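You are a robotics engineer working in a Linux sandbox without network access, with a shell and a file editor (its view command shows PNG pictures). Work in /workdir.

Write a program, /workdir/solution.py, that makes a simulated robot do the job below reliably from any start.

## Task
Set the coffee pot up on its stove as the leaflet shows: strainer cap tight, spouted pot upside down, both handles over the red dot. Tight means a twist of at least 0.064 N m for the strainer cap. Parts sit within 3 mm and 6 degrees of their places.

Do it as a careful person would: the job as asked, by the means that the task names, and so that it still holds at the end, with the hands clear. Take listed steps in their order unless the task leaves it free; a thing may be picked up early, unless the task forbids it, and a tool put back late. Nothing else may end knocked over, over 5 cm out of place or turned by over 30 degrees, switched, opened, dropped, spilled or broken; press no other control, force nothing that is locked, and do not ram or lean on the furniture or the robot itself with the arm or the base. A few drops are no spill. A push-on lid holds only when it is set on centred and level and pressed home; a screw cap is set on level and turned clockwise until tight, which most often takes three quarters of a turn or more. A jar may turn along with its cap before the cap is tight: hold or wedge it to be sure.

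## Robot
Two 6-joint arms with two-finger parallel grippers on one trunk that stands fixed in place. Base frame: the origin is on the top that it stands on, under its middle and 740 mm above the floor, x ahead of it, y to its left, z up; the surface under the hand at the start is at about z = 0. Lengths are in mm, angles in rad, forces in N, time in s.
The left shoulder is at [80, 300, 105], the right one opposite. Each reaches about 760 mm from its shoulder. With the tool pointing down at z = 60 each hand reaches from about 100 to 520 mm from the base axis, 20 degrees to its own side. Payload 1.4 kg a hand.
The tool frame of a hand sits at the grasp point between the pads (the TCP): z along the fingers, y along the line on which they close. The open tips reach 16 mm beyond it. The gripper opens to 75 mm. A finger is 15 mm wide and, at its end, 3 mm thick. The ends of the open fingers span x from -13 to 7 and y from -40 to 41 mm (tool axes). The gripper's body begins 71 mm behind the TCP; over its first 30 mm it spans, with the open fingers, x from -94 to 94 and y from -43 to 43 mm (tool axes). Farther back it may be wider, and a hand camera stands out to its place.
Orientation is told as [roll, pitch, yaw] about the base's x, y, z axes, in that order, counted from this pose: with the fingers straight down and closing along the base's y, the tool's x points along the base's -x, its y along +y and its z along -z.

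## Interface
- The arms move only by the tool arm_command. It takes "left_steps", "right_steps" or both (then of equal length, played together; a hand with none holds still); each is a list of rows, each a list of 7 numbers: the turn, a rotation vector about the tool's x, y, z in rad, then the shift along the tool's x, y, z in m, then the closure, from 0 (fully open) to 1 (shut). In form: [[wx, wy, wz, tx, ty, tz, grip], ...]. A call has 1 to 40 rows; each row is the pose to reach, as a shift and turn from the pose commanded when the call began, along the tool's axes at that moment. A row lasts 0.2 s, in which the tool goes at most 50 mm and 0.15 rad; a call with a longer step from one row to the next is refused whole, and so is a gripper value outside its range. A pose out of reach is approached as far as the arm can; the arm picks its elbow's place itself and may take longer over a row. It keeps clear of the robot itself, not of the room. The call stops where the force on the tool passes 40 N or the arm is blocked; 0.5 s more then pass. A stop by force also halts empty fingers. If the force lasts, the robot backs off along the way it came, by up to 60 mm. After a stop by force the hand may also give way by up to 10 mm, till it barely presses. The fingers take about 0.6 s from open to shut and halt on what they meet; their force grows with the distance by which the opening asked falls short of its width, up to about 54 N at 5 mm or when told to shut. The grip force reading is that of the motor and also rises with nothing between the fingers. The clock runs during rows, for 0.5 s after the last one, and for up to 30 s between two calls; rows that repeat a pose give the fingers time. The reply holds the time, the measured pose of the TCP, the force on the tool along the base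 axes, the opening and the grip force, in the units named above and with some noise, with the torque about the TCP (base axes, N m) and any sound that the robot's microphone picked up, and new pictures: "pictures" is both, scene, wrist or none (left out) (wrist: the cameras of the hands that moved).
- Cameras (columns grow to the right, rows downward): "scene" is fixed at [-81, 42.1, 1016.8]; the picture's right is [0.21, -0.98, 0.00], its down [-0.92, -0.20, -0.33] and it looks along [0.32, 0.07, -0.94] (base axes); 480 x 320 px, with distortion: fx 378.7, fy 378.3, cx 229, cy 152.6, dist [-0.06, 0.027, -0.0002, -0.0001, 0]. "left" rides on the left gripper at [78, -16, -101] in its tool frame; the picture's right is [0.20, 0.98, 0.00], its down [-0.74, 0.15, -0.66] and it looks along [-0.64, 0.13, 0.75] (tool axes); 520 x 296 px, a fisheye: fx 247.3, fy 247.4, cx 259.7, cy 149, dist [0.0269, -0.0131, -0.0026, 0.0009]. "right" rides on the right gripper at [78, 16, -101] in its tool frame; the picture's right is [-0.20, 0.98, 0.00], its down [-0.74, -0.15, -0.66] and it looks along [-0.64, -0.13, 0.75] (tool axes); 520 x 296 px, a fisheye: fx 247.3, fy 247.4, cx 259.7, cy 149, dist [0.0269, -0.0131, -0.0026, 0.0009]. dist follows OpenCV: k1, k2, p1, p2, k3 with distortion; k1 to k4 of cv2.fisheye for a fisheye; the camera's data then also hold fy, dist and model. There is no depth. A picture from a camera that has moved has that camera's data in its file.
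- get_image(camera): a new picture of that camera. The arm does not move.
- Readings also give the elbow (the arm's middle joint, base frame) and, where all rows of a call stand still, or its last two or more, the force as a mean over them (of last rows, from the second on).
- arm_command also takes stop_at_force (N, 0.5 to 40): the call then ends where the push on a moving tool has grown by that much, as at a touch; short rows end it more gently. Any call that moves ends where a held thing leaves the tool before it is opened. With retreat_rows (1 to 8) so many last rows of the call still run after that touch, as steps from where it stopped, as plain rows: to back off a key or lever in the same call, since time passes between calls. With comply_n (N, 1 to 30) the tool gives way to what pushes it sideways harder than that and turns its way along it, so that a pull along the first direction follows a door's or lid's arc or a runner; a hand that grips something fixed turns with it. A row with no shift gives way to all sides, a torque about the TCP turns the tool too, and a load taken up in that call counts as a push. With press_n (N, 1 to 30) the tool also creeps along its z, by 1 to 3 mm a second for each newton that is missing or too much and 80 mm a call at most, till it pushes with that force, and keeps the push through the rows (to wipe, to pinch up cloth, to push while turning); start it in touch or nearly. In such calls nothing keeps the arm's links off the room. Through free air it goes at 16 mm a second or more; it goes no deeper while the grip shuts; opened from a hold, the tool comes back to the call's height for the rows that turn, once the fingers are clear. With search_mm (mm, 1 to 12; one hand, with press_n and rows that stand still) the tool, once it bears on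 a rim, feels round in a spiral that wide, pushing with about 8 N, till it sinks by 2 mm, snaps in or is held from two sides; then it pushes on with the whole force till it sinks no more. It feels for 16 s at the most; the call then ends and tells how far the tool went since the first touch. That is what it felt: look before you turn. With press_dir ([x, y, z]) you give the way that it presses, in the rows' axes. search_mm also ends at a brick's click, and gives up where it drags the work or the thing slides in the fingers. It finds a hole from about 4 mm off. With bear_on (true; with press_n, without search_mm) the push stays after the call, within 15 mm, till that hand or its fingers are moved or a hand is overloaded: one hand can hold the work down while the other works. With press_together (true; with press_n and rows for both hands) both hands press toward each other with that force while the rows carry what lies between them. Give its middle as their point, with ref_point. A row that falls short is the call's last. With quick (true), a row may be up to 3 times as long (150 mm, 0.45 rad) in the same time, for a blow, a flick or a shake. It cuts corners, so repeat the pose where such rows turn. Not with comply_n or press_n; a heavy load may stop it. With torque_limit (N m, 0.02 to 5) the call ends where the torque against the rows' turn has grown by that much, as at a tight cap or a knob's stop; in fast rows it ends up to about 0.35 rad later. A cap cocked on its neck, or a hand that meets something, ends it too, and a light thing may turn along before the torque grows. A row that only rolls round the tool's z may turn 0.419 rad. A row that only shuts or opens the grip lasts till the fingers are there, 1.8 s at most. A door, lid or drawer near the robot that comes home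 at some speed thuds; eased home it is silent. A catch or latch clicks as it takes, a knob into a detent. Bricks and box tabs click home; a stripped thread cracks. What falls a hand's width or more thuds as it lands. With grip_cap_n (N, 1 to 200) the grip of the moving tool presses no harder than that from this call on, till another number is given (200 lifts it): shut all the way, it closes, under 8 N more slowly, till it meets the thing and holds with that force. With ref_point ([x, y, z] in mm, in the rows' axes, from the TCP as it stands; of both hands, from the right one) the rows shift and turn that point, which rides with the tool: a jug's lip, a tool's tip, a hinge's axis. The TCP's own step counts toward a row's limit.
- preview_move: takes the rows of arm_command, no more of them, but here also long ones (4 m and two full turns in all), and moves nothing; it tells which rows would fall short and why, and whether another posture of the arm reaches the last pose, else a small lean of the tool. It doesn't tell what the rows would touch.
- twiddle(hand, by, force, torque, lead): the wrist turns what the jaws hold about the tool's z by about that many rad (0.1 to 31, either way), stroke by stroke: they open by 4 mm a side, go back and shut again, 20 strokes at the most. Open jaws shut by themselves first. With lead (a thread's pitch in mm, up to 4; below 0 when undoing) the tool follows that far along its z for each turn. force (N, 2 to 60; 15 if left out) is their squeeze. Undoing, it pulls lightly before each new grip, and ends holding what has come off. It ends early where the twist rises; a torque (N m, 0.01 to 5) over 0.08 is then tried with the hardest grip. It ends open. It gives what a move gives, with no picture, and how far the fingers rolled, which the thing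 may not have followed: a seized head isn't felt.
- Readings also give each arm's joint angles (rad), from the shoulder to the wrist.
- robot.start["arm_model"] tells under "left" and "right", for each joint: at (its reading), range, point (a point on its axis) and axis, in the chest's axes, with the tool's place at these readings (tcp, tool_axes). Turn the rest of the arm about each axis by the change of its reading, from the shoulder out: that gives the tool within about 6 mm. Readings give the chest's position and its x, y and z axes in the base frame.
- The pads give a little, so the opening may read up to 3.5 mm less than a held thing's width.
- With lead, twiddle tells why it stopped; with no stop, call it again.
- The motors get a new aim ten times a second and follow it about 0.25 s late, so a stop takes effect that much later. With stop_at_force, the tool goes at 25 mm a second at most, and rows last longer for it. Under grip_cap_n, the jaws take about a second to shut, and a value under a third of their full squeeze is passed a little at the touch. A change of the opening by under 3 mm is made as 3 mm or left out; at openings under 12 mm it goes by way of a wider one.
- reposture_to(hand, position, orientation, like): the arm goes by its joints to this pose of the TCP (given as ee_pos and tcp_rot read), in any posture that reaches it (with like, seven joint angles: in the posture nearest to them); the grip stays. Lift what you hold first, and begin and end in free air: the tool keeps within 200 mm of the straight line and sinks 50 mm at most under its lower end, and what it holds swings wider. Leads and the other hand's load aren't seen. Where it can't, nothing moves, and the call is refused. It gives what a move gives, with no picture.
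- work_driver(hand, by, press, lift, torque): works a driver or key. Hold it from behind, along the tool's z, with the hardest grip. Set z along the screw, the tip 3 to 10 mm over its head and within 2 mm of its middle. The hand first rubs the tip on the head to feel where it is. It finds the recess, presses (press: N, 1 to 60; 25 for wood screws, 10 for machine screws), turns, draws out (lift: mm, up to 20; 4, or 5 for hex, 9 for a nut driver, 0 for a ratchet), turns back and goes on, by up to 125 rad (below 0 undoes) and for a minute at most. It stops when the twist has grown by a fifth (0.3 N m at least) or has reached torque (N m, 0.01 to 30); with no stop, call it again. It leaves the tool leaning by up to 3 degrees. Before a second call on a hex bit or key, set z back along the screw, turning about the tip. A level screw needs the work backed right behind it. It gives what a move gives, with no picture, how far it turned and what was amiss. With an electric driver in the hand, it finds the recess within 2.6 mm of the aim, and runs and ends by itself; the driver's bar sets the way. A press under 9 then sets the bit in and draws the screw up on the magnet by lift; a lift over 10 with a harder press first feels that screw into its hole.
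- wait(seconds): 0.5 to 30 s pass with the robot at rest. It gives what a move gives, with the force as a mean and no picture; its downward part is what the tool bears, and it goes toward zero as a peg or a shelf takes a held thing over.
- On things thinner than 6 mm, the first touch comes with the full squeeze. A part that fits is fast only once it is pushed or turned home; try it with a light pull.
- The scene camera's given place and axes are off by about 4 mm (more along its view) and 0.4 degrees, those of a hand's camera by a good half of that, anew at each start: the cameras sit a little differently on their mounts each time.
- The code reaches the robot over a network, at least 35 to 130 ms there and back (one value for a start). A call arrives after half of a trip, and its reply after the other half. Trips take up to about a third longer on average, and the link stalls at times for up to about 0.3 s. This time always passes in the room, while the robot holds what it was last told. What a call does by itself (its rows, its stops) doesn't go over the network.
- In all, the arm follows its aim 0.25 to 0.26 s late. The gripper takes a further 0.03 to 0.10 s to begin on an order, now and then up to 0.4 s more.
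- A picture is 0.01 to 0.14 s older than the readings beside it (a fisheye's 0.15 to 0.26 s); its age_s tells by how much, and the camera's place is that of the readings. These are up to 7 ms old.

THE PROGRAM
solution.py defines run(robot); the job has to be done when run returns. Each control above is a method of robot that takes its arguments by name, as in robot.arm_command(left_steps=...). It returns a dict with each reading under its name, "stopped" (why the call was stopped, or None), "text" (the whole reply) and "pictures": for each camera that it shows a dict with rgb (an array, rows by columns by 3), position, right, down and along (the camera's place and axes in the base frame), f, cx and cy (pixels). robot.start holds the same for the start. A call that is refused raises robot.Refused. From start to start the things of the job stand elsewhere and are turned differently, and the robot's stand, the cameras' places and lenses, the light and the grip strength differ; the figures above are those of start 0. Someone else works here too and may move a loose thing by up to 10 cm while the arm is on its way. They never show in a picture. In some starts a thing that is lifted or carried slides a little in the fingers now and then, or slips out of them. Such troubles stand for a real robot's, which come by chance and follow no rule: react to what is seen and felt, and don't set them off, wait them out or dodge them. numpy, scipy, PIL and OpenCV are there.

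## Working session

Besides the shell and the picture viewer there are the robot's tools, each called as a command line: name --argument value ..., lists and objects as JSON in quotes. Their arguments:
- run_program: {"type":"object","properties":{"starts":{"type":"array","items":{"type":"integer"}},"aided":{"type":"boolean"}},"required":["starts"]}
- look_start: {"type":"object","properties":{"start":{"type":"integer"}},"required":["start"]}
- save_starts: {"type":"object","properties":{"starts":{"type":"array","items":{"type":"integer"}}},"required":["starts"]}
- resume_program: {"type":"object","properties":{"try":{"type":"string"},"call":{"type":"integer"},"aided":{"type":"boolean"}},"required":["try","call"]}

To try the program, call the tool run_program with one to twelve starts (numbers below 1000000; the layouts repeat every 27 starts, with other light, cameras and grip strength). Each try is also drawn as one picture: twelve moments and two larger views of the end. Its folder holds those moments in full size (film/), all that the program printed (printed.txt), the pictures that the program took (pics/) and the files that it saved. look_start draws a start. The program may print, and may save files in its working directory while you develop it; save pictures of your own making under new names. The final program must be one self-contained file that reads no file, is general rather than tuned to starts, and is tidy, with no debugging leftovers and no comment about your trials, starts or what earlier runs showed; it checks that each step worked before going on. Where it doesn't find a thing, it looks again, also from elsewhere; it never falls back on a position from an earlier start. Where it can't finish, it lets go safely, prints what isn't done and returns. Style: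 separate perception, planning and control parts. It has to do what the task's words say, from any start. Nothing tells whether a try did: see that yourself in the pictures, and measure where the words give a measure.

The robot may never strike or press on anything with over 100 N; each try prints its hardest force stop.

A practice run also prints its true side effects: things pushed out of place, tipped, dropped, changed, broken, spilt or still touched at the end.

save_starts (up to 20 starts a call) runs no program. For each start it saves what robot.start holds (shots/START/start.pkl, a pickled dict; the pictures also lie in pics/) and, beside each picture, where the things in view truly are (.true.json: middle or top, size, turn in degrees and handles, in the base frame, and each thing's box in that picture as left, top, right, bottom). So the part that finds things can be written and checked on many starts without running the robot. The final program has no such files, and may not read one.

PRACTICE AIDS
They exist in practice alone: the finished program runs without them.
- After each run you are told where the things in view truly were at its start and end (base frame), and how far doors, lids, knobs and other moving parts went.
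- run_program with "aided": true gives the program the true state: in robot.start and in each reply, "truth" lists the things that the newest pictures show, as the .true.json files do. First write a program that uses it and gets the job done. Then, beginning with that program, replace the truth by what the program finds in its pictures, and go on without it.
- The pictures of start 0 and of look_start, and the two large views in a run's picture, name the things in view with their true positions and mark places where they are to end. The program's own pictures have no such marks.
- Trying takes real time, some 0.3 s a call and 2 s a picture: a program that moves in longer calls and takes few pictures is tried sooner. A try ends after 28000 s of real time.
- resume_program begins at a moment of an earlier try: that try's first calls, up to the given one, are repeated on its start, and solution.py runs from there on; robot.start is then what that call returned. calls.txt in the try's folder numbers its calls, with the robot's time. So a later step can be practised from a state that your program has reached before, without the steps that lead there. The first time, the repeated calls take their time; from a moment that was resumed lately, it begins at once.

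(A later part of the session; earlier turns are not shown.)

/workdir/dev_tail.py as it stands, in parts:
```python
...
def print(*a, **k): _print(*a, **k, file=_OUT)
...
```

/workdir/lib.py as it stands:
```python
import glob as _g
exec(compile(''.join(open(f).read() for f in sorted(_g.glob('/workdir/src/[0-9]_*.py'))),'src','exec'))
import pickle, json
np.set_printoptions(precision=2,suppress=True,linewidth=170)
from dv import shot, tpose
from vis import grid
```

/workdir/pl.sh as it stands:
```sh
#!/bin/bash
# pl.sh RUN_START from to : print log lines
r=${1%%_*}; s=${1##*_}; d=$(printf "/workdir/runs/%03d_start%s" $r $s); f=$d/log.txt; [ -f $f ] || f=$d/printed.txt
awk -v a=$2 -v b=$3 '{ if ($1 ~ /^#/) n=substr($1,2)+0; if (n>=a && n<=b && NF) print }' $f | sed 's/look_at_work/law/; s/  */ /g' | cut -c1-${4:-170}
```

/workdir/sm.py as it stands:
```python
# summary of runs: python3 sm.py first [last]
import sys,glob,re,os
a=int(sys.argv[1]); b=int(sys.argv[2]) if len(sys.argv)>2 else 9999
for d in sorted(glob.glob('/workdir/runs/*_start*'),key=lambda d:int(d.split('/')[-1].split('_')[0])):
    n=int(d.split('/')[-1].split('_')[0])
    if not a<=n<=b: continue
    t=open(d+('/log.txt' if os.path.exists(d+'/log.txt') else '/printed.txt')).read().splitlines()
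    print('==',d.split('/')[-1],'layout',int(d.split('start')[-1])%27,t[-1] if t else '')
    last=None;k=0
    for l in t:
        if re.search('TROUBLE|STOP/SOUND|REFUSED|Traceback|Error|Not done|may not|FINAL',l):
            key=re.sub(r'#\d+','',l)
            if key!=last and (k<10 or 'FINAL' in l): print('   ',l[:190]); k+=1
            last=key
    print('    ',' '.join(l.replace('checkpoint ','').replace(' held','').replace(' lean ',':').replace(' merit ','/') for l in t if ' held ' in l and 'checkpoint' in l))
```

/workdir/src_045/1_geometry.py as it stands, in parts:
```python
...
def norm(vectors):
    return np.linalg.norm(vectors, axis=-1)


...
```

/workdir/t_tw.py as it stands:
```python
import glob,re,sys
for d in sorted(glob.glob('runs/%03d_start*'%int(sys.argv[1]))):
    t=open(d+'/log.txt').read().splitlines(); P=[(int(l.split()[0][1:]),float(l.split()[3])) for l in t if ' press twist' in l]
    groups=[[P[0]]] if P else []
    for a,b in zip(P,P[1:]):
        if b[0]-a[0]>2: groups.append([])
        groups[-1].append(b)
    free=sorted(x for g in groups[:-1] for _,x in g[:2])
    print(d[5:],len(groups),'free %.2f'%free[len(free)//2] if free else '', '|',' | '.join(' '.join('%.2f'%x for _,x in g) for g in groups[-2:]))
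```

run_program --starts '[93,94,95,96,97,98,99,100,101,102,103,104]' --aided true

```text
start 93: the program ran to its end; ended at 618 s after 234 calls; force stops 0; side effects: none; picture: runs/045_start93/film.png
truly, at the start (base frame, mm): spirit stove middle [163.0, 63.0, 34.0], turned 154.0 degrees; brass burner middle [337.0, -97.0, 12.0], turned -64.0 degrees; water boiler middle [368.0, 142.0, 30.0], turned -55.0 degrees; coffee basket middle [178.0, 202.0, 34.0], turned -18.0 degrees; spouted pot middle [206.0, -178.0, 30.0], turned 90.0 degrees; strainer cap middle [325.0, 323.0, 6.0], turned 2.0 degrees; leaflet middle [609.0, 115.0, 133.0], turned -87.0 degrees
truly, at the end (base frame, mm): spirit stove middle [163.0, 63.0, 34.0], turned 154.0 degrees; brass burner middle [182.0, 54.0, 28.0], turned 180.0 degrees; water boiler middle [155.0, 68.0, 86.0], turned 153.0 degrees; coffee basket middle [181.0, 54.0, 100.0], turned -78.0 degrees; spouted pot middle [168.0, 61.0, 149.0], turned 154.0 degrees
END [] 0 troubles

start 94: the program ran to its end; ended at 674 s after 246 calls; force stops 0; side effects: none; picture: runs/045_start94/film.png
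truly, at the start (base frame, mm): spirit stove middle [311.0, 189.0, 34.0], turned 75.0 degrees; brass burner middle [379.0, 50.0, 12.0], turned -51.0 degrees; water boiler middle [129.0, 467.0, 30.0], turned 166.0 degrees; coffee basket middle [277.0, 350.0, 34.0], turned 89.0 degrees; spouted pot middle [283.0, -92.0, 30.0], turned 47.0 degrees; strainer cap middle [7.0, 172.0, 6.0], turned -43.0 degrees; leaflet middle [573.0, 175.0, 133.0], turned -88.0 degrees
truly, at the end (base frame, mm): spirit stove middle [311.0, 189.0, 34.0], turned 75.0 degrees; brass burner middle [305.0, 169.0, 28.0], turned -157.0 degrees; water boiler middle [315.0, 196.0, 86.0], turned 72.0 degrees; coffee basket middle [306.0, 168.0, 100.0], turned 49.0 degrees; spouted pot middle [309.0, 182.0, 149.0], turned 75.0 degrees; leaflet middle [573.0, 175.0, 133.0], turned -88.0 degrees
END [] 2 troubles

start 95: the program ran to its end; ended at 608 s after 238 calls; force stops 0; side effects: none; picture: runs/045_start95/film.png
truly, at the start (base frame, mm): spirit stove middle [372.0, -117.0, 34.0], turned -41.0 degrees; brass burner middle [-1.0, -168.0, 12.0], turned -23.0 degrees; water boiler middle [433.0, -540.0, 30.0], turned -83.0 degrees; coffee basket middle [515.0, -369.0, 34.0], turned 145.0 degrees; spouted pot middle [203.0, -362.0, 30.0], turned -87.0 degrees; strainer cap middle [428.0, -334.0, 6.0], turned -31.0 degrees; leaflet middle [-40.0, -495.0, 133.0], turned 134.0 degrees
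truly, at the end (base frame, mm): spirit stove middle [372.0, -117.0, 34.0], turned -41.0 degrees; brass burner middle [355.0, -103.0, 28.0], turned -15.0 degrees; water boiler middle [377.0, -122.0, 86.0], turned -41.0 degrees; coffee basket middle [354.0, -103.0, 100.0], turned 149.0 degrees; spouted pot middle [364.0, -112.0, 149.0], turned -41.0 degrees; strainer cap middle [354.0, -103.0, 130.0], turned -43.0 degrees; leaflet middle [-40.0, -495.0, 133.0], turned 134.0 degrees
END [] 0 troubles

start 96: the program ran to its end; ended at 880 s after 344 calls; force stops 0; side effects: none; picture: runs/045_start96/film.png
truly, at the start (base frame, mm): spirit stove middle [240.0, 9.0, 34.0], turned 2.0 degrees; brass burner middle [294.0, -153.0, 12.0], turned 13.0 degrees; water boiler middle [251.0, 296.0, 30.0], turned 124.0 degrees; coffee basket middle [466.0, 351.0, 34.0], turned -77.0 degrees; spouted pot middle [386.0, -31.0, 30.0], turned 109.0 degrees; strainer cap middle [383.0, 176.0, 6.0], turned 106.0 degrees; leaflet middle [591.0, 26.0, 133.0], turned -79.0 degrees
truly, at the end (base frame, mm): spirit stove middle [240.0, 9.0, 34.0], turned 2.0 degrees; brass burner middle [218.0, 8.0, 28.0], turned 65.0 degrees; water boiler middle [248.0, 9.0, 86.0], turned 2.0 degrees; coffee basket middle [217.0, 8.0, 100.0], turned -168.0 degrees; spouted pot middle [231.0, 8.0, 149.0], turned 2.0 degrees
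END [] 4 troubles

start 97: the program ran to its end; ended at 669 s after 246 calls; force stops 0; side effects: none; picture: runs/045_start97/film.png
truly, at the start (base frame, mm): spirit stove middle [193.0, -153.0, 34.0], turned 102.0 degrees; brass burner middle [408.0, 234.0, 12.0], turned -114.0 degrees; water boiler middle [213.0, 198.0, 30.0], turned -136.0 degrees; coffee basket middle [434.0, 442.0, 34.0], turned 8.0 degrees; spouted pot middle [332.0, -21.0, 30.0], turned -114.0 degrees; strainer cap middle [418.0, 127.0, 6.0], turned 141.0 degrees; leaflet middle [632.0, 165.0, 133.0], turned -78.0 degrees
truly, at the end (base frame, mm): spirit stove middle [192.0, -153.0, 34.0], turned 102.0 degrees; brass burner middle [197.0, -174.0, 28.0], turned 174.0 degrees; water boiler middle [191.0, -145.0, 86.0], turned 99.0 degrees; coffee basket middle [195.0, -175.0, 100.0], turned -84.0 degrees; spouted pot middle [192.0, -160.0, 149.0], turned 102.0 degrees
END [] 1 troubles

start 98: the program ran to its end; ended at 794 s after 317 calls; force stops 0; side effects: none; picture: runs/045_start98/film.png
truly, at the start (base frame, mm): spirit stove middle [331.0, 57.0, 34.0], turned 171.0 degrees; brass burner middle [119.0, -188.0, 12.0], turned 104.0 degrees; water boiler middle [235.0, 203.0, 30.0], turned 127.0 degrees; coffee basket middle [259.0, 380.0, 34.0], turned -43.0 degrees; spouted pot middle [247.0, -133.0, 30.0], turned 51.0 degrees; strainer cap middle [175.0, 48.0, 6.0], turned -121.0 degrees; leaflet middle [587.0, 61.0, 133.0], turned -97.0 degrees
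truly, at the end (base frame, mm): spirit stove middle [331.0, 57.0, 34.0], turned 170.0 degrees; brass burner middle [352.0, 53.0, 28.0], turned 91.0 degrees; water boiler middle [322.0, 60.0, 86.0], turned 169.0 degrees; coffee basket middle [351.0, 55.0, 100.0], turned -108.0 degrees; spouted pot middle [337.0, 58.0, 149.0], turned 171.0 degrees
END [] 3 troubles

start 99: the program ran to its end; ended at 669 s after 250 calls; force stops 0; side effects: none; picture: runs/045_start99/film.png
truly, at the start (base frame, mm): spirit stove middle [206.0, 52.0, 34.0], turned 69.0 degrees; brass burner middle [293.0, -137.0, 12.0], turned -128.0 degrees; water boiler middle [256.0, 430.0, 30.0], turned -142.0 degrees; coffee basket middle [419.0, 414.0, 34.0], turned 107.0 degrees; spouted pot middle [367.0, -292.0, 30.0], turned 3.0 degrees; strainer cap middle [129.0, 200.0, 6.0], turned 108.0 degrees; leaflet middle [624.0, 87.0, 133.0], turned -106.0 degrees
truly, at the end (base frame, mm): spirit stove middle [206.0, 52.0, 34.0], turned 68.0 degrees; brass burner middle [198.0, 32.0, 28.0], turned -140.0 degrees; water boiler middle [209.0, 58.0, 86.0], turned 68.0 degrees; coffee basket middle [198.0, 30.0, 100.0], turned 34.0 degrees; spouted pot middle [202.0, 44.0, 149.0], turned 68.0 degrees
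END [] 0 troubles

start 100: the program ran to its end; ended at 605 s after 238 calls; force stops 0; side effects: none; picture: runs/045_start100/film.png
truly, at the start (base frame, mm): spirit stove middle [180.0, 6.0, 34.0], turned 132.0 degrees; brass burner middle [357.0, -44.0, 12.0], turned -1.0 degrees; water boiler middle [353.0, 99.0, 30.0], turned 19.0 degrees; coffee basket middle [358.0, 337.0, 34.0], turned 75.0 degrees; spouted pot middle [293.0, -202.0, 30.0], turned -39.0 degrees; strainer cap middle [219.0, 181.0, 6.0], turned -58.0 degrees; leaflet middle [574.0, 17.0, 133.0], turned -81.0 degrees
truly, at the end (base frame, mm): spirit stove middle [180.0, 6.0, 34.0], turned 132.0 degrees; brass burner middle [195.0, -10.0, 28.0], turned -139.0 degrees; water boiler middle [174.0, 12.0, 86.0], turned 131.0 degrees; coffee basket middle [193.0, -10.0, 100.0], turned -28.0 degrees; spouted pot middle [183.0, 1.0, 149.0], turned 132.0 degrees; strainer cap middle [193.0, -10.0, 130.0], turned -161.0 degrees
END [] 0 troubles

start 101: the program ran to its end; ended at 609 s after 234 calls; force stops 0; side effects: none; picture: runs/045_start101/film.png
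truly, at the start (base frame, mm): spirit stove middle [193.0, 91.0, 34.0], turned -160.0 degrees; brass burner middle [316.0, -103.0, 12.0], turned 171.0 degrees; water boiler middle [220.0, 241.0, 30.0], turned -42.0 degrees; coffee basket middle [344.0, 112.0, 34.0], turned 43.0 degrees; spouted pot middle [177.0, -90.0, 30.0], turned 71.0 degrees; strainer cap middle [400.0, 321.0, 6.0], turned 112.0 degrees; leaflet middle [572.0, -31.0, 133.0], turned -77.0 degrees
truly, at the end (base frame, mm): spirit stove middle [193.0, 91.0, 34.0], turned -161.0 degrees; brass burner middle [214.0, 99.0, 28.0], turned -139.0 degrees; water boiler middle [185.0, 89.0, 86.0], turned -161.0 degrees; coffee basket middle [213.0, 99.0, 100.0], turned -36.0 degrees; spouted pot middle [199.0, 94.0, 149.0], turned -160.0 degrees
END [] 0 troubles

start 102: the program ran to its end; ended at 676 s after 253 calls; force stops 0; side effects: none; picture: runs/045_start102/film.png
truly, at the start (base frame, mm): spirit stove middle [174.0, 70.0, 34.0], turned 7.0 degrees; brass burner middle [308.0, 139.0, 12.0], turned 14.0 degrees; water boiler middle [420.0, 357.0, 30.0], turned -6.0 degrees; coffee basket middle [307.0, 222.0, 34.0], turned -133.0 degrees; spouted pot middle [365.0, -109.0, 30.0], turned 96.0 degrees; strainer cap middle [155.0, 299.0, 6.0], turned 63.0 degrees; leaflet middle [580.0, 65.0, 133.0], turned -98.0 degrees
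truly, at the end (base frame, mm): spirit stove middle [157.0, 143.0, 34.0], turned 33.0 degrees; brass burner middle [139.0, 132.0, 28.0], turned -65.0 degrees; water boiler middle [163.0, 147.0, 86.0], turned 32.0 degrees; coffee basket middle [137.0, 131.0, 100.0], turned 147.0 degrees; spouted pot middle [149.0, 139.0, 149.0], turned 32.0 degrees; strainer cap middle [137.0, 131.0, 130.0], turned -16.0 degrees
END [] 0 troubles

start 103: the program ran to its end; ended at 1144 s after 399 calls; force stops 1, the hardest at 43 N; side effects: none; picture: runs/045_start103/film.png
truly, at the start (base frame, mm): spirit stove middle [283.0, 166.0, 34.0], turned -79.0 degrees; brass burner middle [356.0, 358.0, 12.0], turned 90.0 degrees; water boiler middle [407.0, 488.0, 30.0], turned -42.0 degrees; coffee basket middle [576.0, 269.0, 34.0], turned 84.0 degrees; spouted pot middle [166.0, 41.0, 30.0], turned 96.0 degrees; strainer cap middle [444.0, 205.0, 6.0], turned 29.0 degrees; leaflet middle [546.0, -90.0, 133.0], turned -140.0 degrees
truly, at the end (base frame, mm): spirit stove middle [283.0, 166.0, 34.0], turned -79.0 degrees; brass burner middle [280.0, 187.0, 28.0], turned 44.0 degrees; water boiler middle [284.0, 159.0, 86.0], turned -81.0 degrees; coffee basket middle [278.0, 189.0, 100.0], turned 62.0 degrees; spouted pot middle [281.0, 174.0, 149.0], turned -78.0 degrees
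END [] 5 troubles

start 104: the program ran to its end; ended at 728 s after 275 calls; force stops 0; side effects: none; picture: runs/045_start104/film.png
truly, at the start (base frame, mm): spirit stove middle [265.0, -71.0, 34.0], turned 160.0 degrees; brass burner middle [393.0, -172.0, 12.0], turned 92.0 degrees; water boiler middle [261.0, 246.0, 30.0], turned 58.0 degrees; coffee basket middle [152.0, 78.0, 34.0], turned 176.0 degrees; spouted pot middle [206.0, -217.0, 30.0], turned 15.0 degrees; strainer cap middle [288.0, 395.0, 6.0], turned -48.0 degrees; leaflet middle [529.0, 119.0, 133.0], turned -97.0 degrees
truly, at the end (base frame, mm): spirit stove middle [265.0, -71.0, 34.0], turned 160.0 degrees; brass burner middle [285.0, -78.0, 28.0], turned 72.0 degrees; water boiler middle [256.0, -68.0, 86.0], turned 160.0 degrees; coffee basket middle [285.0, -78.0, 100.0], turned 116.0 degrees; spouted pot middle [271.0, -73.0, 149.0], turned 160.0 degrees; strainer cap middle [285.0, -78.0, 130.0], turned -146.0 degrees; leaflet middle [529.0, 119.0, 133.0], turned -97.0 degrees
END [] 1 troubles
```

```bash
cd /workdir; python3 sm.py 45 | cut -c1-230; python3 t_tw.py 45 | cut -c1-150
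```

```text
== 045_start97 layout 16 END []
    #28 TROUBLE ('the burner has been moved',) watch<check<reach_for<take<bring<place
    FINAL bur 0.5/16/y0/t0 boi 1.0/56/y-3/t0 bas 1.8/66/y0/t0 cap 1.8/124/y-0/t0 pot 1.5/119/y0/t0 calls 245
     #40 burner left:0.38/37 #60 boiler left:0.38/30 #78 basket left:0.52/28 #101 cap left:0.52/28 #212 pot left:0.12/32 #230 pot right:0.25/29
== 045_start104 layout 23 END []
    #66 STOP/SOUND stopped in row 5 (left hand): the held thing left the tool; the commanded pose is now the measured one [] hover<put_on<bring
    #66 TROUBLE ('the left arm was stopped: stopped in row 5 (left hand): the held thing left the tool; the commanded pose is now the measured one',) play<follow<_follow<travel<hover<put_on
    FINAL bur 0.4/16/y-0/t0 boi 1.0/56/y0/t0 bas 0.4/66/y-0/t0 cap 0.4/124/y0/t0 pot 0.7/119/y0/t0 calls 274
     #45 burner right:0.38/34 #65 boiler left:0.25/30 #80 boiler left:0.25/34 #99 basket right:0.38/30 #121 cap left:0.38/30 #242 pot right:-0.15/25 #258 pot right:0.38/29
== 045_start102 layout 21 END []
    FINAL bur 0.7/16/y-0/t0 boi 1.4/56/y-1/t0 bas 2.0/66/y0/t0 cap 2.0/124/y-0/t0 pot 2.3/119/y-1/t0 calls 252
     #43 burner left:0.38/34 #63 boiler left:0.12/32 #77 basket left:0.25/30 #97 cap left:-0.30/21 #110 cap left:0.25/32 #235 pot right:0.52/27
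== 045_start93 layout 12 END []
    FINAL bur 0.5/16/y0/t0 boi 1.0/56/y-1/t0 bas 1.4/66/y0/t0 cap 1.4/124/y0/t0 pot 1.7/119/y0/t0 calls 233
     #34 burner left:0.38/34 #54 boiler left:0.00/30 #73 basket left:0.25/29 #92 cap left:0.12/32 #220 pot left:0.38/30
== 045_start94 layout 13 END []
    #67 TROUBLE ('the boiler has slid in the fingers',) lift<bring<place<work<run<run
    #107 TROUBLE ('the left arm was stopped: out of reach',) play<follow<_follow<go<reach_for<take
    FINAL bur 0.9/16/y0/t0 boi 0.8/56/y-3/t0 bas 0.6/66/y-0/t0 cap 0.6/124/y0/t0 pot 0.3/119/y0/t0 calls 245
     #40 burner left:0.38/34 #75 boiler left:0.12/38 #90 basket left:0.38/30 #117 cap left:-0.15/29 #229 pot left:0.52/26
== 045_start101 layout 20 END []
    FINAL bur 1.2/16/y0/t0 boi 0.8/56/y0/t0 bas 1.1/66/y0/t0 cap 1.1/124/y-0/t0 pot 1.2/119/y1/t0 calls 233
     #34 burner left:0.38/34 #54 boiler left:0.00/24 #72 basket left:0.25/31 #92 cap left:0.12/33 #218 pot left:0.25/29
== 045_start95 layout 14 END []
    FINAL bur 0.8/16/y0/t0 boi 1.5/56/y0/t0 bas 1.8/66/y-0/t0 cap 1.8/124/y-0/t0 pot 2.7/119/y0/t0 calls 237
     #35 burner left:0.38/32 #60 boiler right:0.12/32 #79 basket right:0.38/30 #103 cap right:0.25/32 #225 pot right:0.25/29
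== 045_start99 layout 18 END []
    FINAL bur 0.1/16/y0/t0 boi 1.9/56/y0/t0 bas 2.1/66/y-0/t0 cap 2.1/124/y0/t0 pot 2.0/119/y0/t0 calls 249
     #40 burner left:0.38/34 #59 boiler left:0.12/33 #76 basket left:0.38/30 #95 cap left:-0.15/26 #109 cap right:0.25/32 #235 pot right:0.38/30
== 045_start96 layout 15 END []
    #46 STOP/SOUND stopped in row 11 (left hand): the held thing left the tool; the commanded pose is now the measured one [] lift<bring<place
    #46 TROUBLE ('the left arm was stopped: stopped in row 11 (left hand): the held thing left the tool; the commanded pose is now the measured one',) play<follow<_follow<go<lift<bring
    #87 TROUBLE ('the boiler has slid in the fingers',) lift<bring<place<work<run<run
    #96 STOP/SOUND stopped in row 5 (left hand): the held thing left the tool; the commanded pose is now the measured one [] hover<put_on<bring
    #96 TROUBLE ('the left arm was stopped: stopped in row 5 (left hand): the held thing left the tool; the commanded pose is now the measured one',) play<follow<_follow<travel<hover<put_on
    #137 TROUBLE ('the boiler has slid in the fingers',) lift<bring<place<work<run<run
    FINAL bur 0.6/16/y0/t0 boi 0.6/56/y0/t0 bas 1.5/66/y-0/t0 cap 1.5/124/y0/t0 pot 2.1/119/y0/t0 calls 343
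     #60 burner right:0.38/40 #95 boiler left:0.12/37 #110 boiler left:-0.20/30 #146 boiler left:0.25/40 #165 basket left:0.38/30 #185 cap left:0.25/32 #310 pot right:0.25/31 #328 pot left:0.38/29
== 045_start100 layout 19 END []
    FINAL bur 0.6/16/y0/t0 boi 1.0/56/y-1/t0 bas 1.4/66/y-0/t0 cap 1.4/124/y0/t0 pot 1.7/119/y0/t0 calls 237
     #40 burner left:0.38/34 #62 boiler left:0.12/33 #80 basket left:0.38/30 #103 cap left:0.25/32 #222 pot right:0.25/28
== 045_start98 layout 17 END []
    #28 TROUBLE ('the left arm was stopped: out of reach',) play<follow<_follow<go<reach_for<take
    #102 TROUBLE ('the burner does not go onto its seat',) seat<put_on<bring<place<work<run
    #145 TROUBLE ('the boiler has slid in the fingers',) lift<bring<place<work<run<run
    FINAL bur 0.3/16/y-0/t0 boi 1.2/56/y-1/t0 bas 2.1/66/y0/t0 cap 2.1/124/y0/t0 pot 2.6/119/y1/t0 calls 316
     #38 burner right:0.25/24 #117 burner left:0.38/45 #153 boiler left:0.25/37 #171 basket left:0.38/30 #191 cap left:0.25/32 #304 pot left:0.52/28
== 045_start103 layout 22 END []
    #28 TROUBLE ('the burner has been moved',) watch<check<reach_for<take<bring<place
    #77 STOP/SOUND stopped in row 8 (left hand): the held thing left the tool; the commanded pose is now the measured one [] hover<put_on<bring
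    #77 TROUBLE ('the left arm was stopped: stopped in row 8 (left hand): the held thing left the tool; the commanded pose is now the measured one',) play<follow<_follow<travel<hover<put_on
    #124 TROUBLE ('the fingers did not close on the basket',) grip<take<stand_aside<right_toppled<work<run
    #165 STOP/SOUND stopped in row 15 (right hand): the force on the tool passed its limit at 43 N (the readings are from after the stop); the commanded pose is now the measured one [] home_in<r
    #165 TROUBLE ('the right arm was stopped: stopped in row 15 (right hand): the force on the tool passed its limit at 43 N (the readings are from after the stop); the commanded pose is now the
    #208 TROUBLE ('the boiler has been pushed off its seat',) back_out<seat<put_on<bring<place<work
    FINAL bur 1.1/16/y0/t0 boi 1.6/56/y-2/t0 bas 2.1/66/y0/t0 cap 2.1/124/y0/t0 pot 1.4/119/y1/t0 calls 398
     #38 burner left:0.38/38 #60 boiler left:0.12/32 #76 basket left:0.38/30 #147 basket right:-0.34/28 #177 basket right:1.20/20 #195 basket right:0.68/30 #239 basket left:0.38/38 #260 cap left:0.25/32 #369 pot left:0.12/31 #384 
045_start100 7 free 0.05 | 0.05 | 0.05 0.09 0.12 0.12 0.22 0.19 0.21
045_start101 6 free 0.02 | 0.02 0.02 0.06 0.10 | 0.10 0.10 0.10 0.12 0.26 0.23 0.22
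045_start102 7 free 0.05 | 0.04 | 0.07 0.09 0.10 0.09 0.20 0.17 0.22
045_start103 6 free 0.05 | 0.09 0.03 0.07 0.07 0.06 0.03 0.10 | 0.09 0.10 0.07 0.16 0.18 0.19 0.20
045_start104 6 free 0.04 | 0.07 -0.03 0.04 0.04 0.07 0.05 0.05 | 0.04 0.10 0.10 0.14 0.24 0.20 0.23
045_start93 6 free 0.04 | 0.06 0.08 0.07 0.07 | 0.07 0.07 0.13 0.19 0.16 0.19 0.24
045_start94 7 free 0.04 | 0.04 0.05 0.05 0.06 | 0.12 0.13 0.14 0.15 0.20 0.23 0.19
045_start95 6 free 0.04 | 0.06 0.04 0.04 0.05 0.06 0.06 0.11 | 0.05 0.08 0.05 0.06 0.15 0.22 0.22
045_start96 7 free 0.06 | 0.11 | 0.10 0.14 0.12 0.21 0.24 0.21 0.21
045_start97 7 free 0.04 | 0.02 0.08 0.06 0.08 | 0.04 0.08 0.14 0.07 0.15 0.21 0.25
045_start98 7 free 0.06 | 0.06 | 0.09 0.15 0.12 0.14 0.19 0.26 0.22
045_start99 7 free 0.06 | 0.05 0.06 0.07 0.12 | 0.10 0.13 0.12 0.17 0.21 0.20 0.20
```

```bash
cd /workdir && cat t_fin.py; for r in 40 42 44 45; do python3 t_fin.py $r; done | python3 -c "
import sys,re,numpy as np
A=[]
for l in sys.stdin:
    v=[float(x) for x in re.findall(r'-?\d+\.?\d*',l.split('|',1)[1])]
    if len(v)==16 and max(map(abs,v))<8: A.append(v)
A=np.array(A);print(len(A));np.set_printoptions(precision=2,suppress=True)
for n,i in (('boi',0),('bas',6),('pot',10)):
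    e,t=A[:,i:i+2],A[:,i+2:i+4]
    print(n,'est mean',e.mean(0),'sd',e.std(0),'true mean',t.mean(0),'sd',t.std(0),'diff sd',(t-e).std(0), 'est norm top',np.sort(np.linalg.norm(e,axis=1))[-6:])
print('pot-bas est',(A[:,10:12]-A[:,6:8]).std(0),'true',(A[:,12:14]-A[:,8:10]).mean(0),(A[:,12:14]-A[:,8:10]).std(0))
print('bas-boi est',(A[:,6:8]-A[:,0:2]).std(0),'true',(A[:,8:10]-A[:,2:4]).mean(0),(A[:,8:10]-A[:,2:4]).std(0))
"
```

```text
exec(open('lg.py').read().split("if __name__")[0])
import glob
for run in sys.argv[1:]:
  for d in sorted(glob.glob('runs/%03d_start*'%int(run))):
    try: L=pickle.load(open(d+'/log.pkl','rb'))
    except Exception: continue
    k=[e for e in L if e['call']=='look'][-1]; w=World(); w.__dict__.update({a:dict(b) for a,b in k['after'].items()})
    if w.parent.get('pot')!='basket': continue
    T={}
    for e in L:
        if 'reply' in e: T.update(truth(e))
    R=rot_z(-radians(T['stove'][4]))[:2,:2]; s=d[5:]
    for n in ('boiler','basket','pot'):
        m=w.relative(n,'stove')[0]; s+=' | %s est %5.1f %5.1f true %5.1f %5.1f'%(n[:3],*m[:2,3],*(R@(T[n][:2]-T['stove'][:2])))
        if n!='basket': s+=' y %4.1f %2.0f'%(np.degrees(yaw_of(m)),np.degrees(wrap(radians(T[n][4]-T['stove'][4]))))
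    print(s)
45
boi est mean [0.   0.05] sd [0.69 0.75] true mean [-0.22  0.07] sd [0.81 0.91] diff sd [0.55 0.52] est norm top [1.4  1.43 1.49 1.51 1.56 1.57]
bas est mean [0.05 0.12] sd [0.78 0.87] true mean [-0.19  0.12] sd [1.04 1.22] diff sd [0.6  0.73] est norm top [1.6  1.7  1.75 1.77 1.8  1.91]
pot est mean [0.08 0.06] sd [0.92 1.02] true mean [-0.15  0.06] sd [1.15 1.19] diff sd [0.6  0.53] est norm top [1.9  2.02 2.06 2.15 2.15 2.19]
pot-bas est [0.36 0.39] true [ 0.04 -0.07] [0.53 0.54]
bas-boi est [0.18 0.23] true [0.03 0.06] [0.6  0.58]
```

```bash
cd /workdir && ./pl.sh 45_98 24 104 170 | grep -v watch | awk 'NR<22 || NR%4==0'; ./pl.sh 45_103 76 240 150 | grep -v "watch\|sightings" | awk 'NR<60'
```

```text
#24 sightings r boiler | boi 0.76/88/1 sto 0.93/92/1 bur 1.00/48/7 cap 1.00/25/0 
#24 checkpoint the burner in its ring
#28 TROUBLE ('the left arm was stopped: out of reach',) play<follow<_follow<go<reach_for<take
Setback: the left arm was stopped: out of reach
#31 checkpoint the burner in its ring
#37 grip r burner | bur 1.00/48/0 sto 0.98/44/0 cap 1.00/64/2 
#38 lift r burner | bur 1.00/48/0 sto 1.00/54/0 cap 0.91/64/0 pot 1.00/25/1 
#38 checkpoint burner held right lean 0.25 merit 24
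#39 law r burner,stove | bur 1.00/48/0 sto 0.92/101/1 boi 0.99/86/0 cap 1.00/23/0 MISS [-1.5 2.2 71.5] y-0.0 t0.7 true [-1.2 2.5 72. ] y-0 t0
#40 law r burner,stove | bur 1.00/48/0 sto 0.89/96/0 boi 1.00/86/0 cap 1.00/24/0 MISS [ 0.3 0.9 59.5] y-0.0 t0.2 true [-0. 1.7 60. ] y-0 t0
#41 law r burner,stove | bur 1.00/48/0 sto 0.91/93/1 boi 0.99/85/0 cap 0.92/24/0 MISS [ 0.3 0.6 51.2] y-0.0 t0.4 true [ 0.1 0.7 51. ] y-0 t0
#42 law r burner,stove | bur 1.00/48/0 sto 0.92/92/1 boi 0.99/85/0 cap 0.92/24/0 MISS [ 0.1 0.6 51. ] y-0.0 t0.3 true [ 0.1 0.7 51. ] y-0 t0
#43 law r burner,stove | bur 1.00/48/0 sto 0.90/90/5 boi 0.96/77/1 cap 0.92/25/0 MISS [ 0.1 1.2 43.3] y-0.0 t0.6 true [-0. 1.7 43. ] y-0 t1
#44 law r burner,stove | bur 1.00/48/0 sto 0.90/91/0 boi 0.97/69/0 cap 1.00/26/0 MISS [ 1.1 1.7 36.7] y-0.0 t0.7 true [ 1. 1.8 36. ] y-0 t1
#45 law r burner,stove | bur 1.00/48/0 sto 0.89/91/1 boi 1.00/62/1 cap 0.96/27/0 MISS [ 1.2 1.8 26.3] y-0.0 t0.7 true [ 1. 1.8 26. ] y-0 t1
#46 law r burner,stove | bur 1.00/48/0 sto 0.95/91/3 boi 0.96/55/0 cap 0.84/25/0 MISS [ 1.4 1. 15.9] y-0.0 t0.5 true [ 1.1 0.8 16. ] y-0 t1
#47 law r burner,stove | bur 1.00/48/0 sto 0.90/84/0 boi 0.96/50/0 cap 0.96/24/0 MISS [1.3 3.4 7.3] y-0.0 t0.8 true [0.8 2.8 7. ] y-0 t1
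#48 law r burner,stove | bur 1.00/48/0 sto 0.84/83/5 boi 0.93/49/1 cap 0.92/24/0 MISS [2.1 4.2 5.3] y-0.0 t0.6 true [1.6 3.9 5. ] y-0 t1
#49 law r burner,stove | bur 1.00/48/0 sto 0.92/93/1 boi 1.00/85/2 cap 0.92/25/0 MISS [ 0.6 1.7 53.6] y-0.0 t0.2 true [ 0.9 1.5 54. ] y-0 t1
#50 law r burner,stove | bur 1.00/48/0 sto 0.90/94/3 boi 1.00/85/0 cap 0.91/23/0 MISS [ 0.4 0.2 55.7] y-0.0 t0.2 true [ 0.1 0.3 55. ] y-0 t0
#51 law r burner,stove | bur 1.00/48/0 sto 0.70/91/10 boi 0.97/74/2 cap 0.88/26/0 MISS [ 1.3 1.8 43.3] y-0.0 t0.7 true [ 1.9 1.6 45. ] y-0 t1
#54 law r burner,stove | bur 1.00/48/0 sto 0.93/91/3 boi 0.94/56/0 cap 0.88/25/0 MISS [ 0.9 1.2 16.4] y-0.0 t0.5 true [ 1.1 0.5 16. ] y-0 t1
#58 law r burner,stove | bur 1.00/48/0 sto 0.91/95/0 boi 1.00/85/0 cap 0.87/23/0 MISS [-0.3 -0.4 57.1] y-0.0 t0.2 true [-0.7 -0.9 57. ] y-0 t1
#62 law r burner,stove | bur 1.00/48/0 sto 0.91/90/1 boi 0.99/71/1 cap 0.92/25/0 MISS [ 0.3 0.9 36.6] y-0.0 t0.8 true [ 0.1 0.3 36. ] y-0 t1
#66 law r burner,stove | bur 1.00/48/0 sto 0.89/82/2 boi 0.93/49/0 cap 0.92/24/0 MISS [2.6 4.4 5.4] y-0.0 t1.1 true [2.6 3.8 5. ] y-0 t2
#70 law r burner,stove | bur 1.00/48/0 sto 0.91/94/3 boi 0.96/85/1 cap 0.91/23/0 MISS [ 0.3 -0.2 53.2] y-0.0 t0.3 true [ 0.1 0.3 53. ] y-0 t0
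#74 law r burner,stove | bur 1.00/48/0 sto 0.91/94/1 boi 0.96/85/0 cap 0.96/26/0 MISS [ 1.5 2.4 51.1] y-0.0 t0.5 true [ 1.9 1.6 51. ] y-0 t1
#78 law r burner,stove | bur 1.00/48/0 sto 0.92/92/3 boi 0.96/58/0 cap 0.88/25/0 MISS [ 1.4 1.7 19.4] y-0.0 t0.3 true [ 0.9 1.5 19. ] y-0 t1
#82 law r burner,stove | bur 1.00/48/0 sto 0.91/95/2 boi 1.00/85/0 cap 0.91/22/0 MISS [ 0.4 0.4 59.2] y-0.0 t0.5 true [ 1.1 0.5 60. ] y-0 t0
#86 law r burner,stove | bur 1.00/48/0 sto 0.90/91/1 boi 0.99/83/0 cap 0.79/24/0 MISS [ 2. 0.3 44.5] y-0.0 t0.2 true [ 2.1 0.6 44. ] y-0 t1
#90 law r burner,stove | bur 1.00/48/0 sto 0.91/90/4 boi 0.93/49/0 cap 0.79/24/0 MISS [3.3 2. 8.2] y-0.0 t0.6 true [3.9 2. 8. ] y-0 t1
#94 law r burner,stove | bur 1.00/48/0 sto 0.90/92/1 boi 0.99/85/0 cap 0.88/24/0 MISS [-0.3 1.1 54.6] y-0.0 t0.0 true [ 0.1 0.3 55. ] y-0 t0
#98 law r burner,stove | bur 1.00/48/0 sto 0.94/90/0 boi 0.97/67/0 cap 0.83/24/0 MISS [-0.5 0.8 28. ] y-0.0 t0.2 true [ 0.1 0.3 28. ] y-0 t0
#102 law r burner,stove | bur 1.00/48/0 sto 0.91/96/1 boi 0.99/85/0 cap 1.00/21/0 MISS [-1. -0.4 59.8] y-0.0 t0.6 true [-0.9 0.1 59. ] y-0 t1
#76 lift l basket | bas 0.87/70/0 
#76 checkpoint basket held left lean 0.38 merit 30
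#77 STOP/SOUND stopped in row 8 (left hand): the held thing left the tool; the commanded pose is now the measured one [] hover<put_on<bring
#77 TROUBLE ('the left arm was stopped: stopped in row 8 (left hand): the held thing left the tool; the commanded pose is now the measured one',) play
Setback: the left arm was stopped: stopped in row 8 (left hand): the held thing left the tool; the commanded pose is now the measured one
#108 scan_spot l | cap 0.91/64/0 
#114 checkpoint every part upright
#124 TROUBLE ('the fingers did not close on the basket',) grip<take<stand_aside<right_toppled<work<run
Setback: the fingers did not close on the basket
#126 put_down l basket | bas 1.00/30/3 sto 0.98/51/1 pot 0.98/55/1 
#138 checkpoint every part upright
#146 grip r basket | bas 0.95/45/1 sto 0.95/65/0 cap 0.83/64/0 
#147 lift r basket | bas 0.98/45/1 sto 0.98/65/4 boi 1.00/19/1 cap 0.92/64/0 
#147 checkpoint basket held right lean -0.34 merit 28
#148 put_down r basket | bas 0.74/72/2 bas 0.75/72/0 
#160 checkpoint every part upright
#165 STOP/SOUND stopped in row 15 (right hand): the force on the tool passed its limit at 43 N (the readings are from after the stop); the commanded p
#165 TROUBLE ('the right arm was stopped: stopped in row 15 (right hand): the force on the tool passed its limit at 43 N (the readings are from after 
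Setback: the right arm was stopped: stopped in row 15 (right hand): the force on the tool passed its limit at 43 N (the readings are from after the st
#167 checkpoint every part upright
#176 grip r basket | bas 0.35/46/10 bas 0.82/45/3 bas 0.79/39/9 bas 0.00/16/6 
#177 lift r basket | bas 0.85/47/2 
#177 checkpoint basket held right lean 1.20 merit 20
#178 put_down r basket | NOT SEEN {'basket'} 
#189 checkpoint the basket in the boiler
#194 grip r basket | bas 0.96/75/1 pot 0.72/64/1 
#195 lift r basket | bas 0.96/75/0 pot 0.95/64/0 
#195 checkpoint basket held right lean 0.68 merit 30
#196 law r basket,boiler | bas 0.96/75/0 boi 0.91/22/1 cap 0.81/64/1 MISS [-2.6 -1.8 58.4] y-0.0 t1.0 true [-2.4 -2.3 58. ] y0 t1
#197 law r basket,boiler | bas 0.97/76/0 boi 0.67/33/4 boi 0.97/32/2 cap 0.95/64/3 MISS [ 2.3 2.1 49.8] y0.0 t0.9 true [ 2.7 2.8 50. ] y0 t1
#198 law r basket,boiler | bas 0.96/76/0 boi 0.78/40/2 boi 0.93/40/1 cap 0.86/64/5 MISS [-0.5 -1.3 48.2] y-0.0 t0.6 true [-0.4 -2.2 49. ] y0 t0
#199 law r basket,boiler | bas 0.96/75/0 boi 0.22/24/5 boi 1.00/22/0 cap 0.77/64/9 MISS [ 1.8 0.3 56.2] y0.0 t0.1 true [ 3.1 0.2 57. ] y0 t0
#200 law r basket,boiler | bas 0.96/75/0 boi 0.85/39/5 cap 0.91/64/1 MISS [-1. -2.9 51.7] y-0.0 t0.1 true [ 0.2 -4.3 52. ] y0 t0
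#201 law r basket,boiler | bas 0.96/76/0 boi 0.81/29/7 cap 0.73/64/4 MISS [-1. -0.2 53.9] y0.0 t0.2 true [ 0.7 -1.4 53. ] y0 t0
#202 law r basket,boiler | bas 0.99/76/0 boi 0.81/32/10 cap 0.95/64/5 MISS [ 2.1 -0.3 50.5] y0.0 t0.6 true [ 3.9 -1. 51. ] y0 t0
#203 law r basket,boiler | bas 0.96/76/0 boi 0.44/19/9 boi 1.00/20/0 cap 0.89/64/4 MISS [-2.7 1.1 59.5] y-0.0 t1.0 true [-1.2 -1. 59. ] y0 t1
#204 law r basket,boiler | bas 0.96/76/0 boi 0.67/39/7 boi 0.67/39/0 cap 0.91/64/4 MISS [ 1.7 -0.7 50. ] y-0.0 t0.6 true [ 2.7 -1.8 51. ] y0 t0
#205 law r basket,boiler | bas 0.96/76/0 boi 0.96/45/1 cap 0.91/64/2 MISS [-0.2 1.1 45.1] y0.0 t0.3 true [ 0.9 -0.4 46. ] y0 t0
#206 law r basket,boiler | bas 0.96/76/0 boi 0.96/46/0 cap 0.97/64/0 MISS [-0.9 0.7 39.4] y0.0 t0.3 true [ 0.7 -1.4 40. ] y0 t0
#207 law r basket,boiler | bas 0.96/76/0 boi 0.98/51/1 cap 0.98/64/0 MISS [-1. 1.7 30.4] y-0.0 t0.3 true [ 0.9 -0.9 31. ] y0 t0
#208 law r basket,boiler | bas 0.96/77/0 boi 1.00/31/2 cap 0.94/64/2 MISS [ 2.7 1. 53.5] y-0.0 t0.5 true [ 2.9 -0.8 58. ] y0 t0
#208 TROUBLE ('the boiler has been pushed off its seat',) back_out<seat<put_on<bring<place<work
Setback: the boiler has been pushed off its seat
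#210 put_down r basket | bas 0.95/78/0 sto 0.99/104/2 bur 1.00/40/2 boi 0.50/24/2 cap 0.95/42/0 
#216 put_down r basket | bas 0.93/88/0 sto 0.99/103/4 bur 0.97/40/1 boi 0.42/24/0 cap 0.95/43/0 
#216 checkpoint the boiler on the posts
#222 grip l boiler | boi 0.90/50/5 sto 0.98/44/0 bas 0.91/22/1 cap 0.97/64/0 pot 0.94/87/0 MISS [-0.8 -1.5 1.5] y1.6 t3.3 true [-0. -0.2 0. ] y3 t0
#223 law l boiler,stove | boi 0.66/54/1 boi 0.92/51/2 sto 0.98/46/1 bas 0.94/18/0 cap 0.97/64/0 pot 0.95/87/0 MISS [ 0.2 -1.4 13.3] y-1.2 t-1.3 true [
#224 law l boiler,stove | boi 0.94/53/1 sto 0.96/46/0 bas 1.00/15/0 cap 1.00/64/0 pot 0.97/88/1 MISS [-1.3 -1. 13.6] y-0.2 t2.1 true [-0.2 -1.1 10. ] 
#225 law l boiler,stove | boi 0.96/53/0 sto 0.98/46/1 bas 0.94/16/0 cap 0.98/64/0 pot 1.00/88/0 MISS [-0.3 -0.7 14. ] y-0.2 t2.0 true [ 0.9 -0.3 11. ]
#226 law l boiler,stove | boi 0.94/53/0 sto 0.94/47/1 bas 1.00/13/0 cap 0.94/64/0 pot 0.99/88/0 MISS [-0. 0.1 14.2] y-0.2 t1.9 true [ 1.1 0.6 11. ] y3
#227 law l boiler,stove | boi 0.94/53/0 sto 0.98/44/0 bas 0.95/19/0 cap 0.98/64/0 pot 0.94/88/0 MISS [-0.6 -0.6 5.6] y0.1 t2.2 true [ 1. -0.9 2. ] y4 
#228 law l boiler,stove | boi 0.98/52/0 sto 1.00/42/0 bas 0.87/23/0 cap 1.00/64/0 pot 0.93/88/0 MISS [ 0. -0.7 1.2] y-0.3 t2.0 true [ 0.9 -0.3 -2. ] y
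#231 leave_on_stove l boiler | boi 1.00/88/0 sto 0.97/40/0 cap 1.00/64/0 pot 0.98/88/0 MISS [ 0.2 -0.4 0.2] y-0.5 t0.0 true [-0. -0.2 0. ] y3 t0
#231 checkpoint the basket in the boiler
#238 grip l basket | bas 0.88/77/2 sto 1.00/39/0 bur 1.00/19/0 boi 1.00/12/0 pot 0.98/88/2 
#239 lift l basket | bas 0.90/77/0 sto 1.00/20/0 boi 0.88/49/1 pot 1.00/88/1 
#239 checkpoint basket held left lean 0.38 merit 38
#240 law l basket,boiler | bas 0.90/77/1 boi 1.00/58/0 sto 0.89/36/0 cap 1.00/20/0 MISS [-2.6 -0.5 68.6] y-0.0 t0.2 true [-3. -0.2 68. ] y0 t0
```

```bash
cd /workdir && ./pl.sh 45_103 108 180 130 | grep -v "^Setback" | cut -c1-130 | awk 'NR<50'; python3 lg.py 45_103 119,121,124,161,162,163 1 t | tail -7
```

```text
#108 scan_spot l | cap 0.91/64/0 
#109 sightings l basket | bas 0.26/31/9 bas 0.33/35/26 bas 0.14/87/13 bas 0.25/86/12 bas 0.02/97/9 bas 0.21/97/9 bas 0.11/97/3 bas
#110 sightings l basket | bas 0.22/94/9 bas 0.17/94/11 bas 0.06/97/12 bas 0.22/97/19 bas 0.14/97/17 bas 0.34/97/41 bas 0.18/95/7 b
#111 sightings l basket | bas 0.02/66/15 bas 0.07/81/17 bas 0.06/39/8 bas 0.19/39/7 bas 0.10/59/1 bas 0.10/53/9 bas 0.04/45/5 bas 
#113 sightings r basket | bas 0.30/88/4 bas 0.26/88/8 bas 0.33/90/16 bas 0.47/90/16 bas 0.17/64/10 bas 0.27/64/12 bas 0.19/90/17 b
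#114 sightings r basket | bas 0.34/88/1 bas 0.37/88/14 bas 0.27/86/2 bas 0.35/86/17 bas 0.40/89/15 bas 0.48/89/22 bas 0.19/90/29 b
#114 checkpoint every part upright
#118 watch l | sto 0.98/58/1 bas 0.92/48/2 cap 0.98/64/0 
#119 watch l | sto 0.98/58/0 bas 0.85/48/1 cap 0.89/64/0 
#120 watch l | sto 0.59/17/0 bas 0.97/29/2 cap 0.80/64/3 
#121 watch l | sto 0.59/17/0 bas 0.83/29/7 cap 0.80/64/5 
#122 watch l | sto 0.56/18/0 bas 0.81/31/13 cap 0.64/64/5 
#124 TROUBLE ('the fingers did not close on the basket',) grip<take<stand_aside<right_toppled<work<run
#126 put_down l basket | bas 1.00/30/3 sto 0.98/51/1 pot 0.98/55/1 
#137 sightings l basket | bas 0.20/22/4 bas 0.40/24/7 bas 0.23/47/3 bas 0.27/47/8 bas 0.11/76/16 bas 0.25/76/19 bas 0.25/88/15 bas
#138 sightings l basket | bas 0.17/86/6 bas 0.12/86/35 bas 0.10/97/4 bas 0.16/97/19 bas 0.26/97/25 bas 0.31/97/26 bas 0.08/95/16 b
#138 checkpoint every part upright
#140 watch r | sto 1.00/77/1 bur 1.00/12/0 boi 1.00/57/1 bas 0.73/67/2 cap 0.92/64/0 
#141 watch r | sto 0.99/69/1 bur 1.00/17/0 boi 1.00/40/0 bas 0.61/67/1 cap 0.96/53/0 
#142 watch r | sto 0.98/65/1 bas 0.61/67/2 cap 0.85/39/0 
#143 watch r | sto 1.00/65/0 boi 0.55/11/0 bas 0.67/67/0 cap 0.85/39/0 
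#144 watch r | sto 0.98/65/1 bas 0.62/67/1 cap 0.78/36/0 
#146 grip r basket | bas 0.95/45/1 sto 0.95/65/0 cap 0.83/64/0 
#147 lift r basket | bas 0.98/45/1 sto 0.98/65/4 boi 1.00/19/1 cap 0.92/64/0 
#147 checkpoint basket held right lean -0.34 merit 28
#148 put_down r basket | bas 0.74/72/2 bas 0.75/72/0 
#159 sightings r basket | bas 0.28/97/2 bas 0.77/97/5 bas 0.18/98/0 bas 0.15/98/14 bas 0.11/98/5 bas 0.15/98/8 bas 0.14/96/6 bas 0
#160 sightings r basket | bas 0.27/96/18 bas 0.26/96/15 bas 0.26/98/9 bas 0.53/98/10 bas 0.06/49/8 bas 0.81/49/13 bas 0.11/72/10 b
#160 checkpoint every part upright
#161 watch r | bas 0.56/25/4 
#162 watch r | bas 0.72/25/1 
#163 watch r | bas 0.56/48/9 
#164 watch r | bas 0.52/48/17 
#165 STOP/SOUND stopped in row 15 (right hand): the force on the tool passed its limit at 43 N (the readings are from after the st
#165 TROUBLE ('the right arm was stopped: stopped in row 15 (right hand): the force on the tool passed its limit at 43 N (the read
#167 checkpoint every part upright
#168 watch r | bas 0.50/30/4 
#169 watch r | bas 0.55/29/1 
#170 watch r | bas 0.68/54/3 
#171 watch r | bas 0.73/54/2 
#172 watch r | bas 0.65/54/1 
#173 watch r | bas 0.76/54/1 
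#174 watch r | bas 0.73/54/1 
#176 grip r basket | bas 0.35/46/10 bas 0.82/45/3 bas 0.79/39/9 bas 0.00/16/6 
#177 lift r basket | bas 0.85/47/2 
#177 checkpoint basket held right lean 1.20 merit 20
#178 put_down r basket | NOT SEEN {'basket'} 
119 {'stove': [279.0, 187.0, 0.0, 67.0, -79.0, 0.0], 'burner': [280.0, 187.0, 16.0, 40.0, 44.0, 0.0], 'boiler': [279.0, 187.0, 56.0, 116.0, -76.0, 0.0], 'basket': [502.0, 142.0, 0.0, 68.0, -75.0, 180.0], 'pot': [168.0, 27.0, 0.0, 60.0, 96.0, 0.0], 'cap': [444.0, 205.0, 0.0, 13.0, 29.0, 0.0]}
121 {'stove': [279.0, 187.0, 0.0, 67.0, -79.0, 0.0], 'burner': [280.0, 187.0, 16.0, 40.0, 44.0, 0.0], 'boiler': [279.0, 187.0, 56.0, 116.0, -76.0, 0.0], 'basket': [502.0, 142.0, 0.0, 68.0, -75.0, 180.0], 'pot': [168.0, 27.0, 0.0, 60.0, 96.0, 0.0], 'cap': [444.0, 205.0, 0.0, 13.0, 29.0, 0.0]}
124 {'stove': [279.0, 187.0, 0.0, 67.0, -79.0, 0.0], 'burner': [280.0, 187.0, 16.0, 40.0, 44.0, 0.0], 'boiler': [279.0, 187.0, 56.0, 116.0, -76.0, 0.0], 'basket': [500.0, 143.0, 0.0, 68.0, -75.0, 180.0], 'pot': [168.0, 27.0, 0.0, 60.0, 96.0, 0.0], 'cap': [444.0, 205.0, 0.0, 13.0, 29.0, 0.0]}
161 {'stove': [279.0, 187.0, 0.0, 67.0, -79.0, 0.0], 'burner': [280.0, 187.0, 16.0, 40.0, 44.0, 0.0], 'boiler': [279.0, 187.0, 56.0, 116.0, -76.0, 0.0], 'basket': [255.0, -276.0, -10.0, 76.0, 24.0, 111.0], 'pot': [168.0, 27.0, 0.0, 60.0, 96.0, 0.0], 'cap': [444.0, 205.0, 0.0, 13.0, 29.0, 0.0]}
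162 {'stove': [279.0, 187.0, 0.0, 67.0, -79.0, 0.0], 'burner': [280.0, 187.0, 16.0, 40.0, 44.0, 0.0], 'boiler': [279.0, 187.0, 56.0, 116.0, -76.0, 0.0], 'basket': [255.0, -276.0, -10.0, 76.0, 24.0, 111.0], 'pot': [168.0, 27.0, 0.0, 60.0, 96.0, 0.0], 'cap': [444.0, 205.0, 0.0, 13.0, 29.0, 0.0]}
163 {'stove': [279.0, 187.0, 0.0, 67.0, -79.0, 0.0], 'burner': [280.0, 187.0, 16.0, 40.0, 44.0, 0.0], 'boiler': [279.0, 187.0, 56.0, 116.0, -76.0, 0.0], 'basket': [255.0, -276.0, -10.0, 76.0, 24.0, 111.0], 'pot': [168.0, 27.0, 0.0, 60.0, 96.0, 0.0], 'cap': [444.0, 205.0, 0.0, 13.0, 29.0, 0.0]}
```

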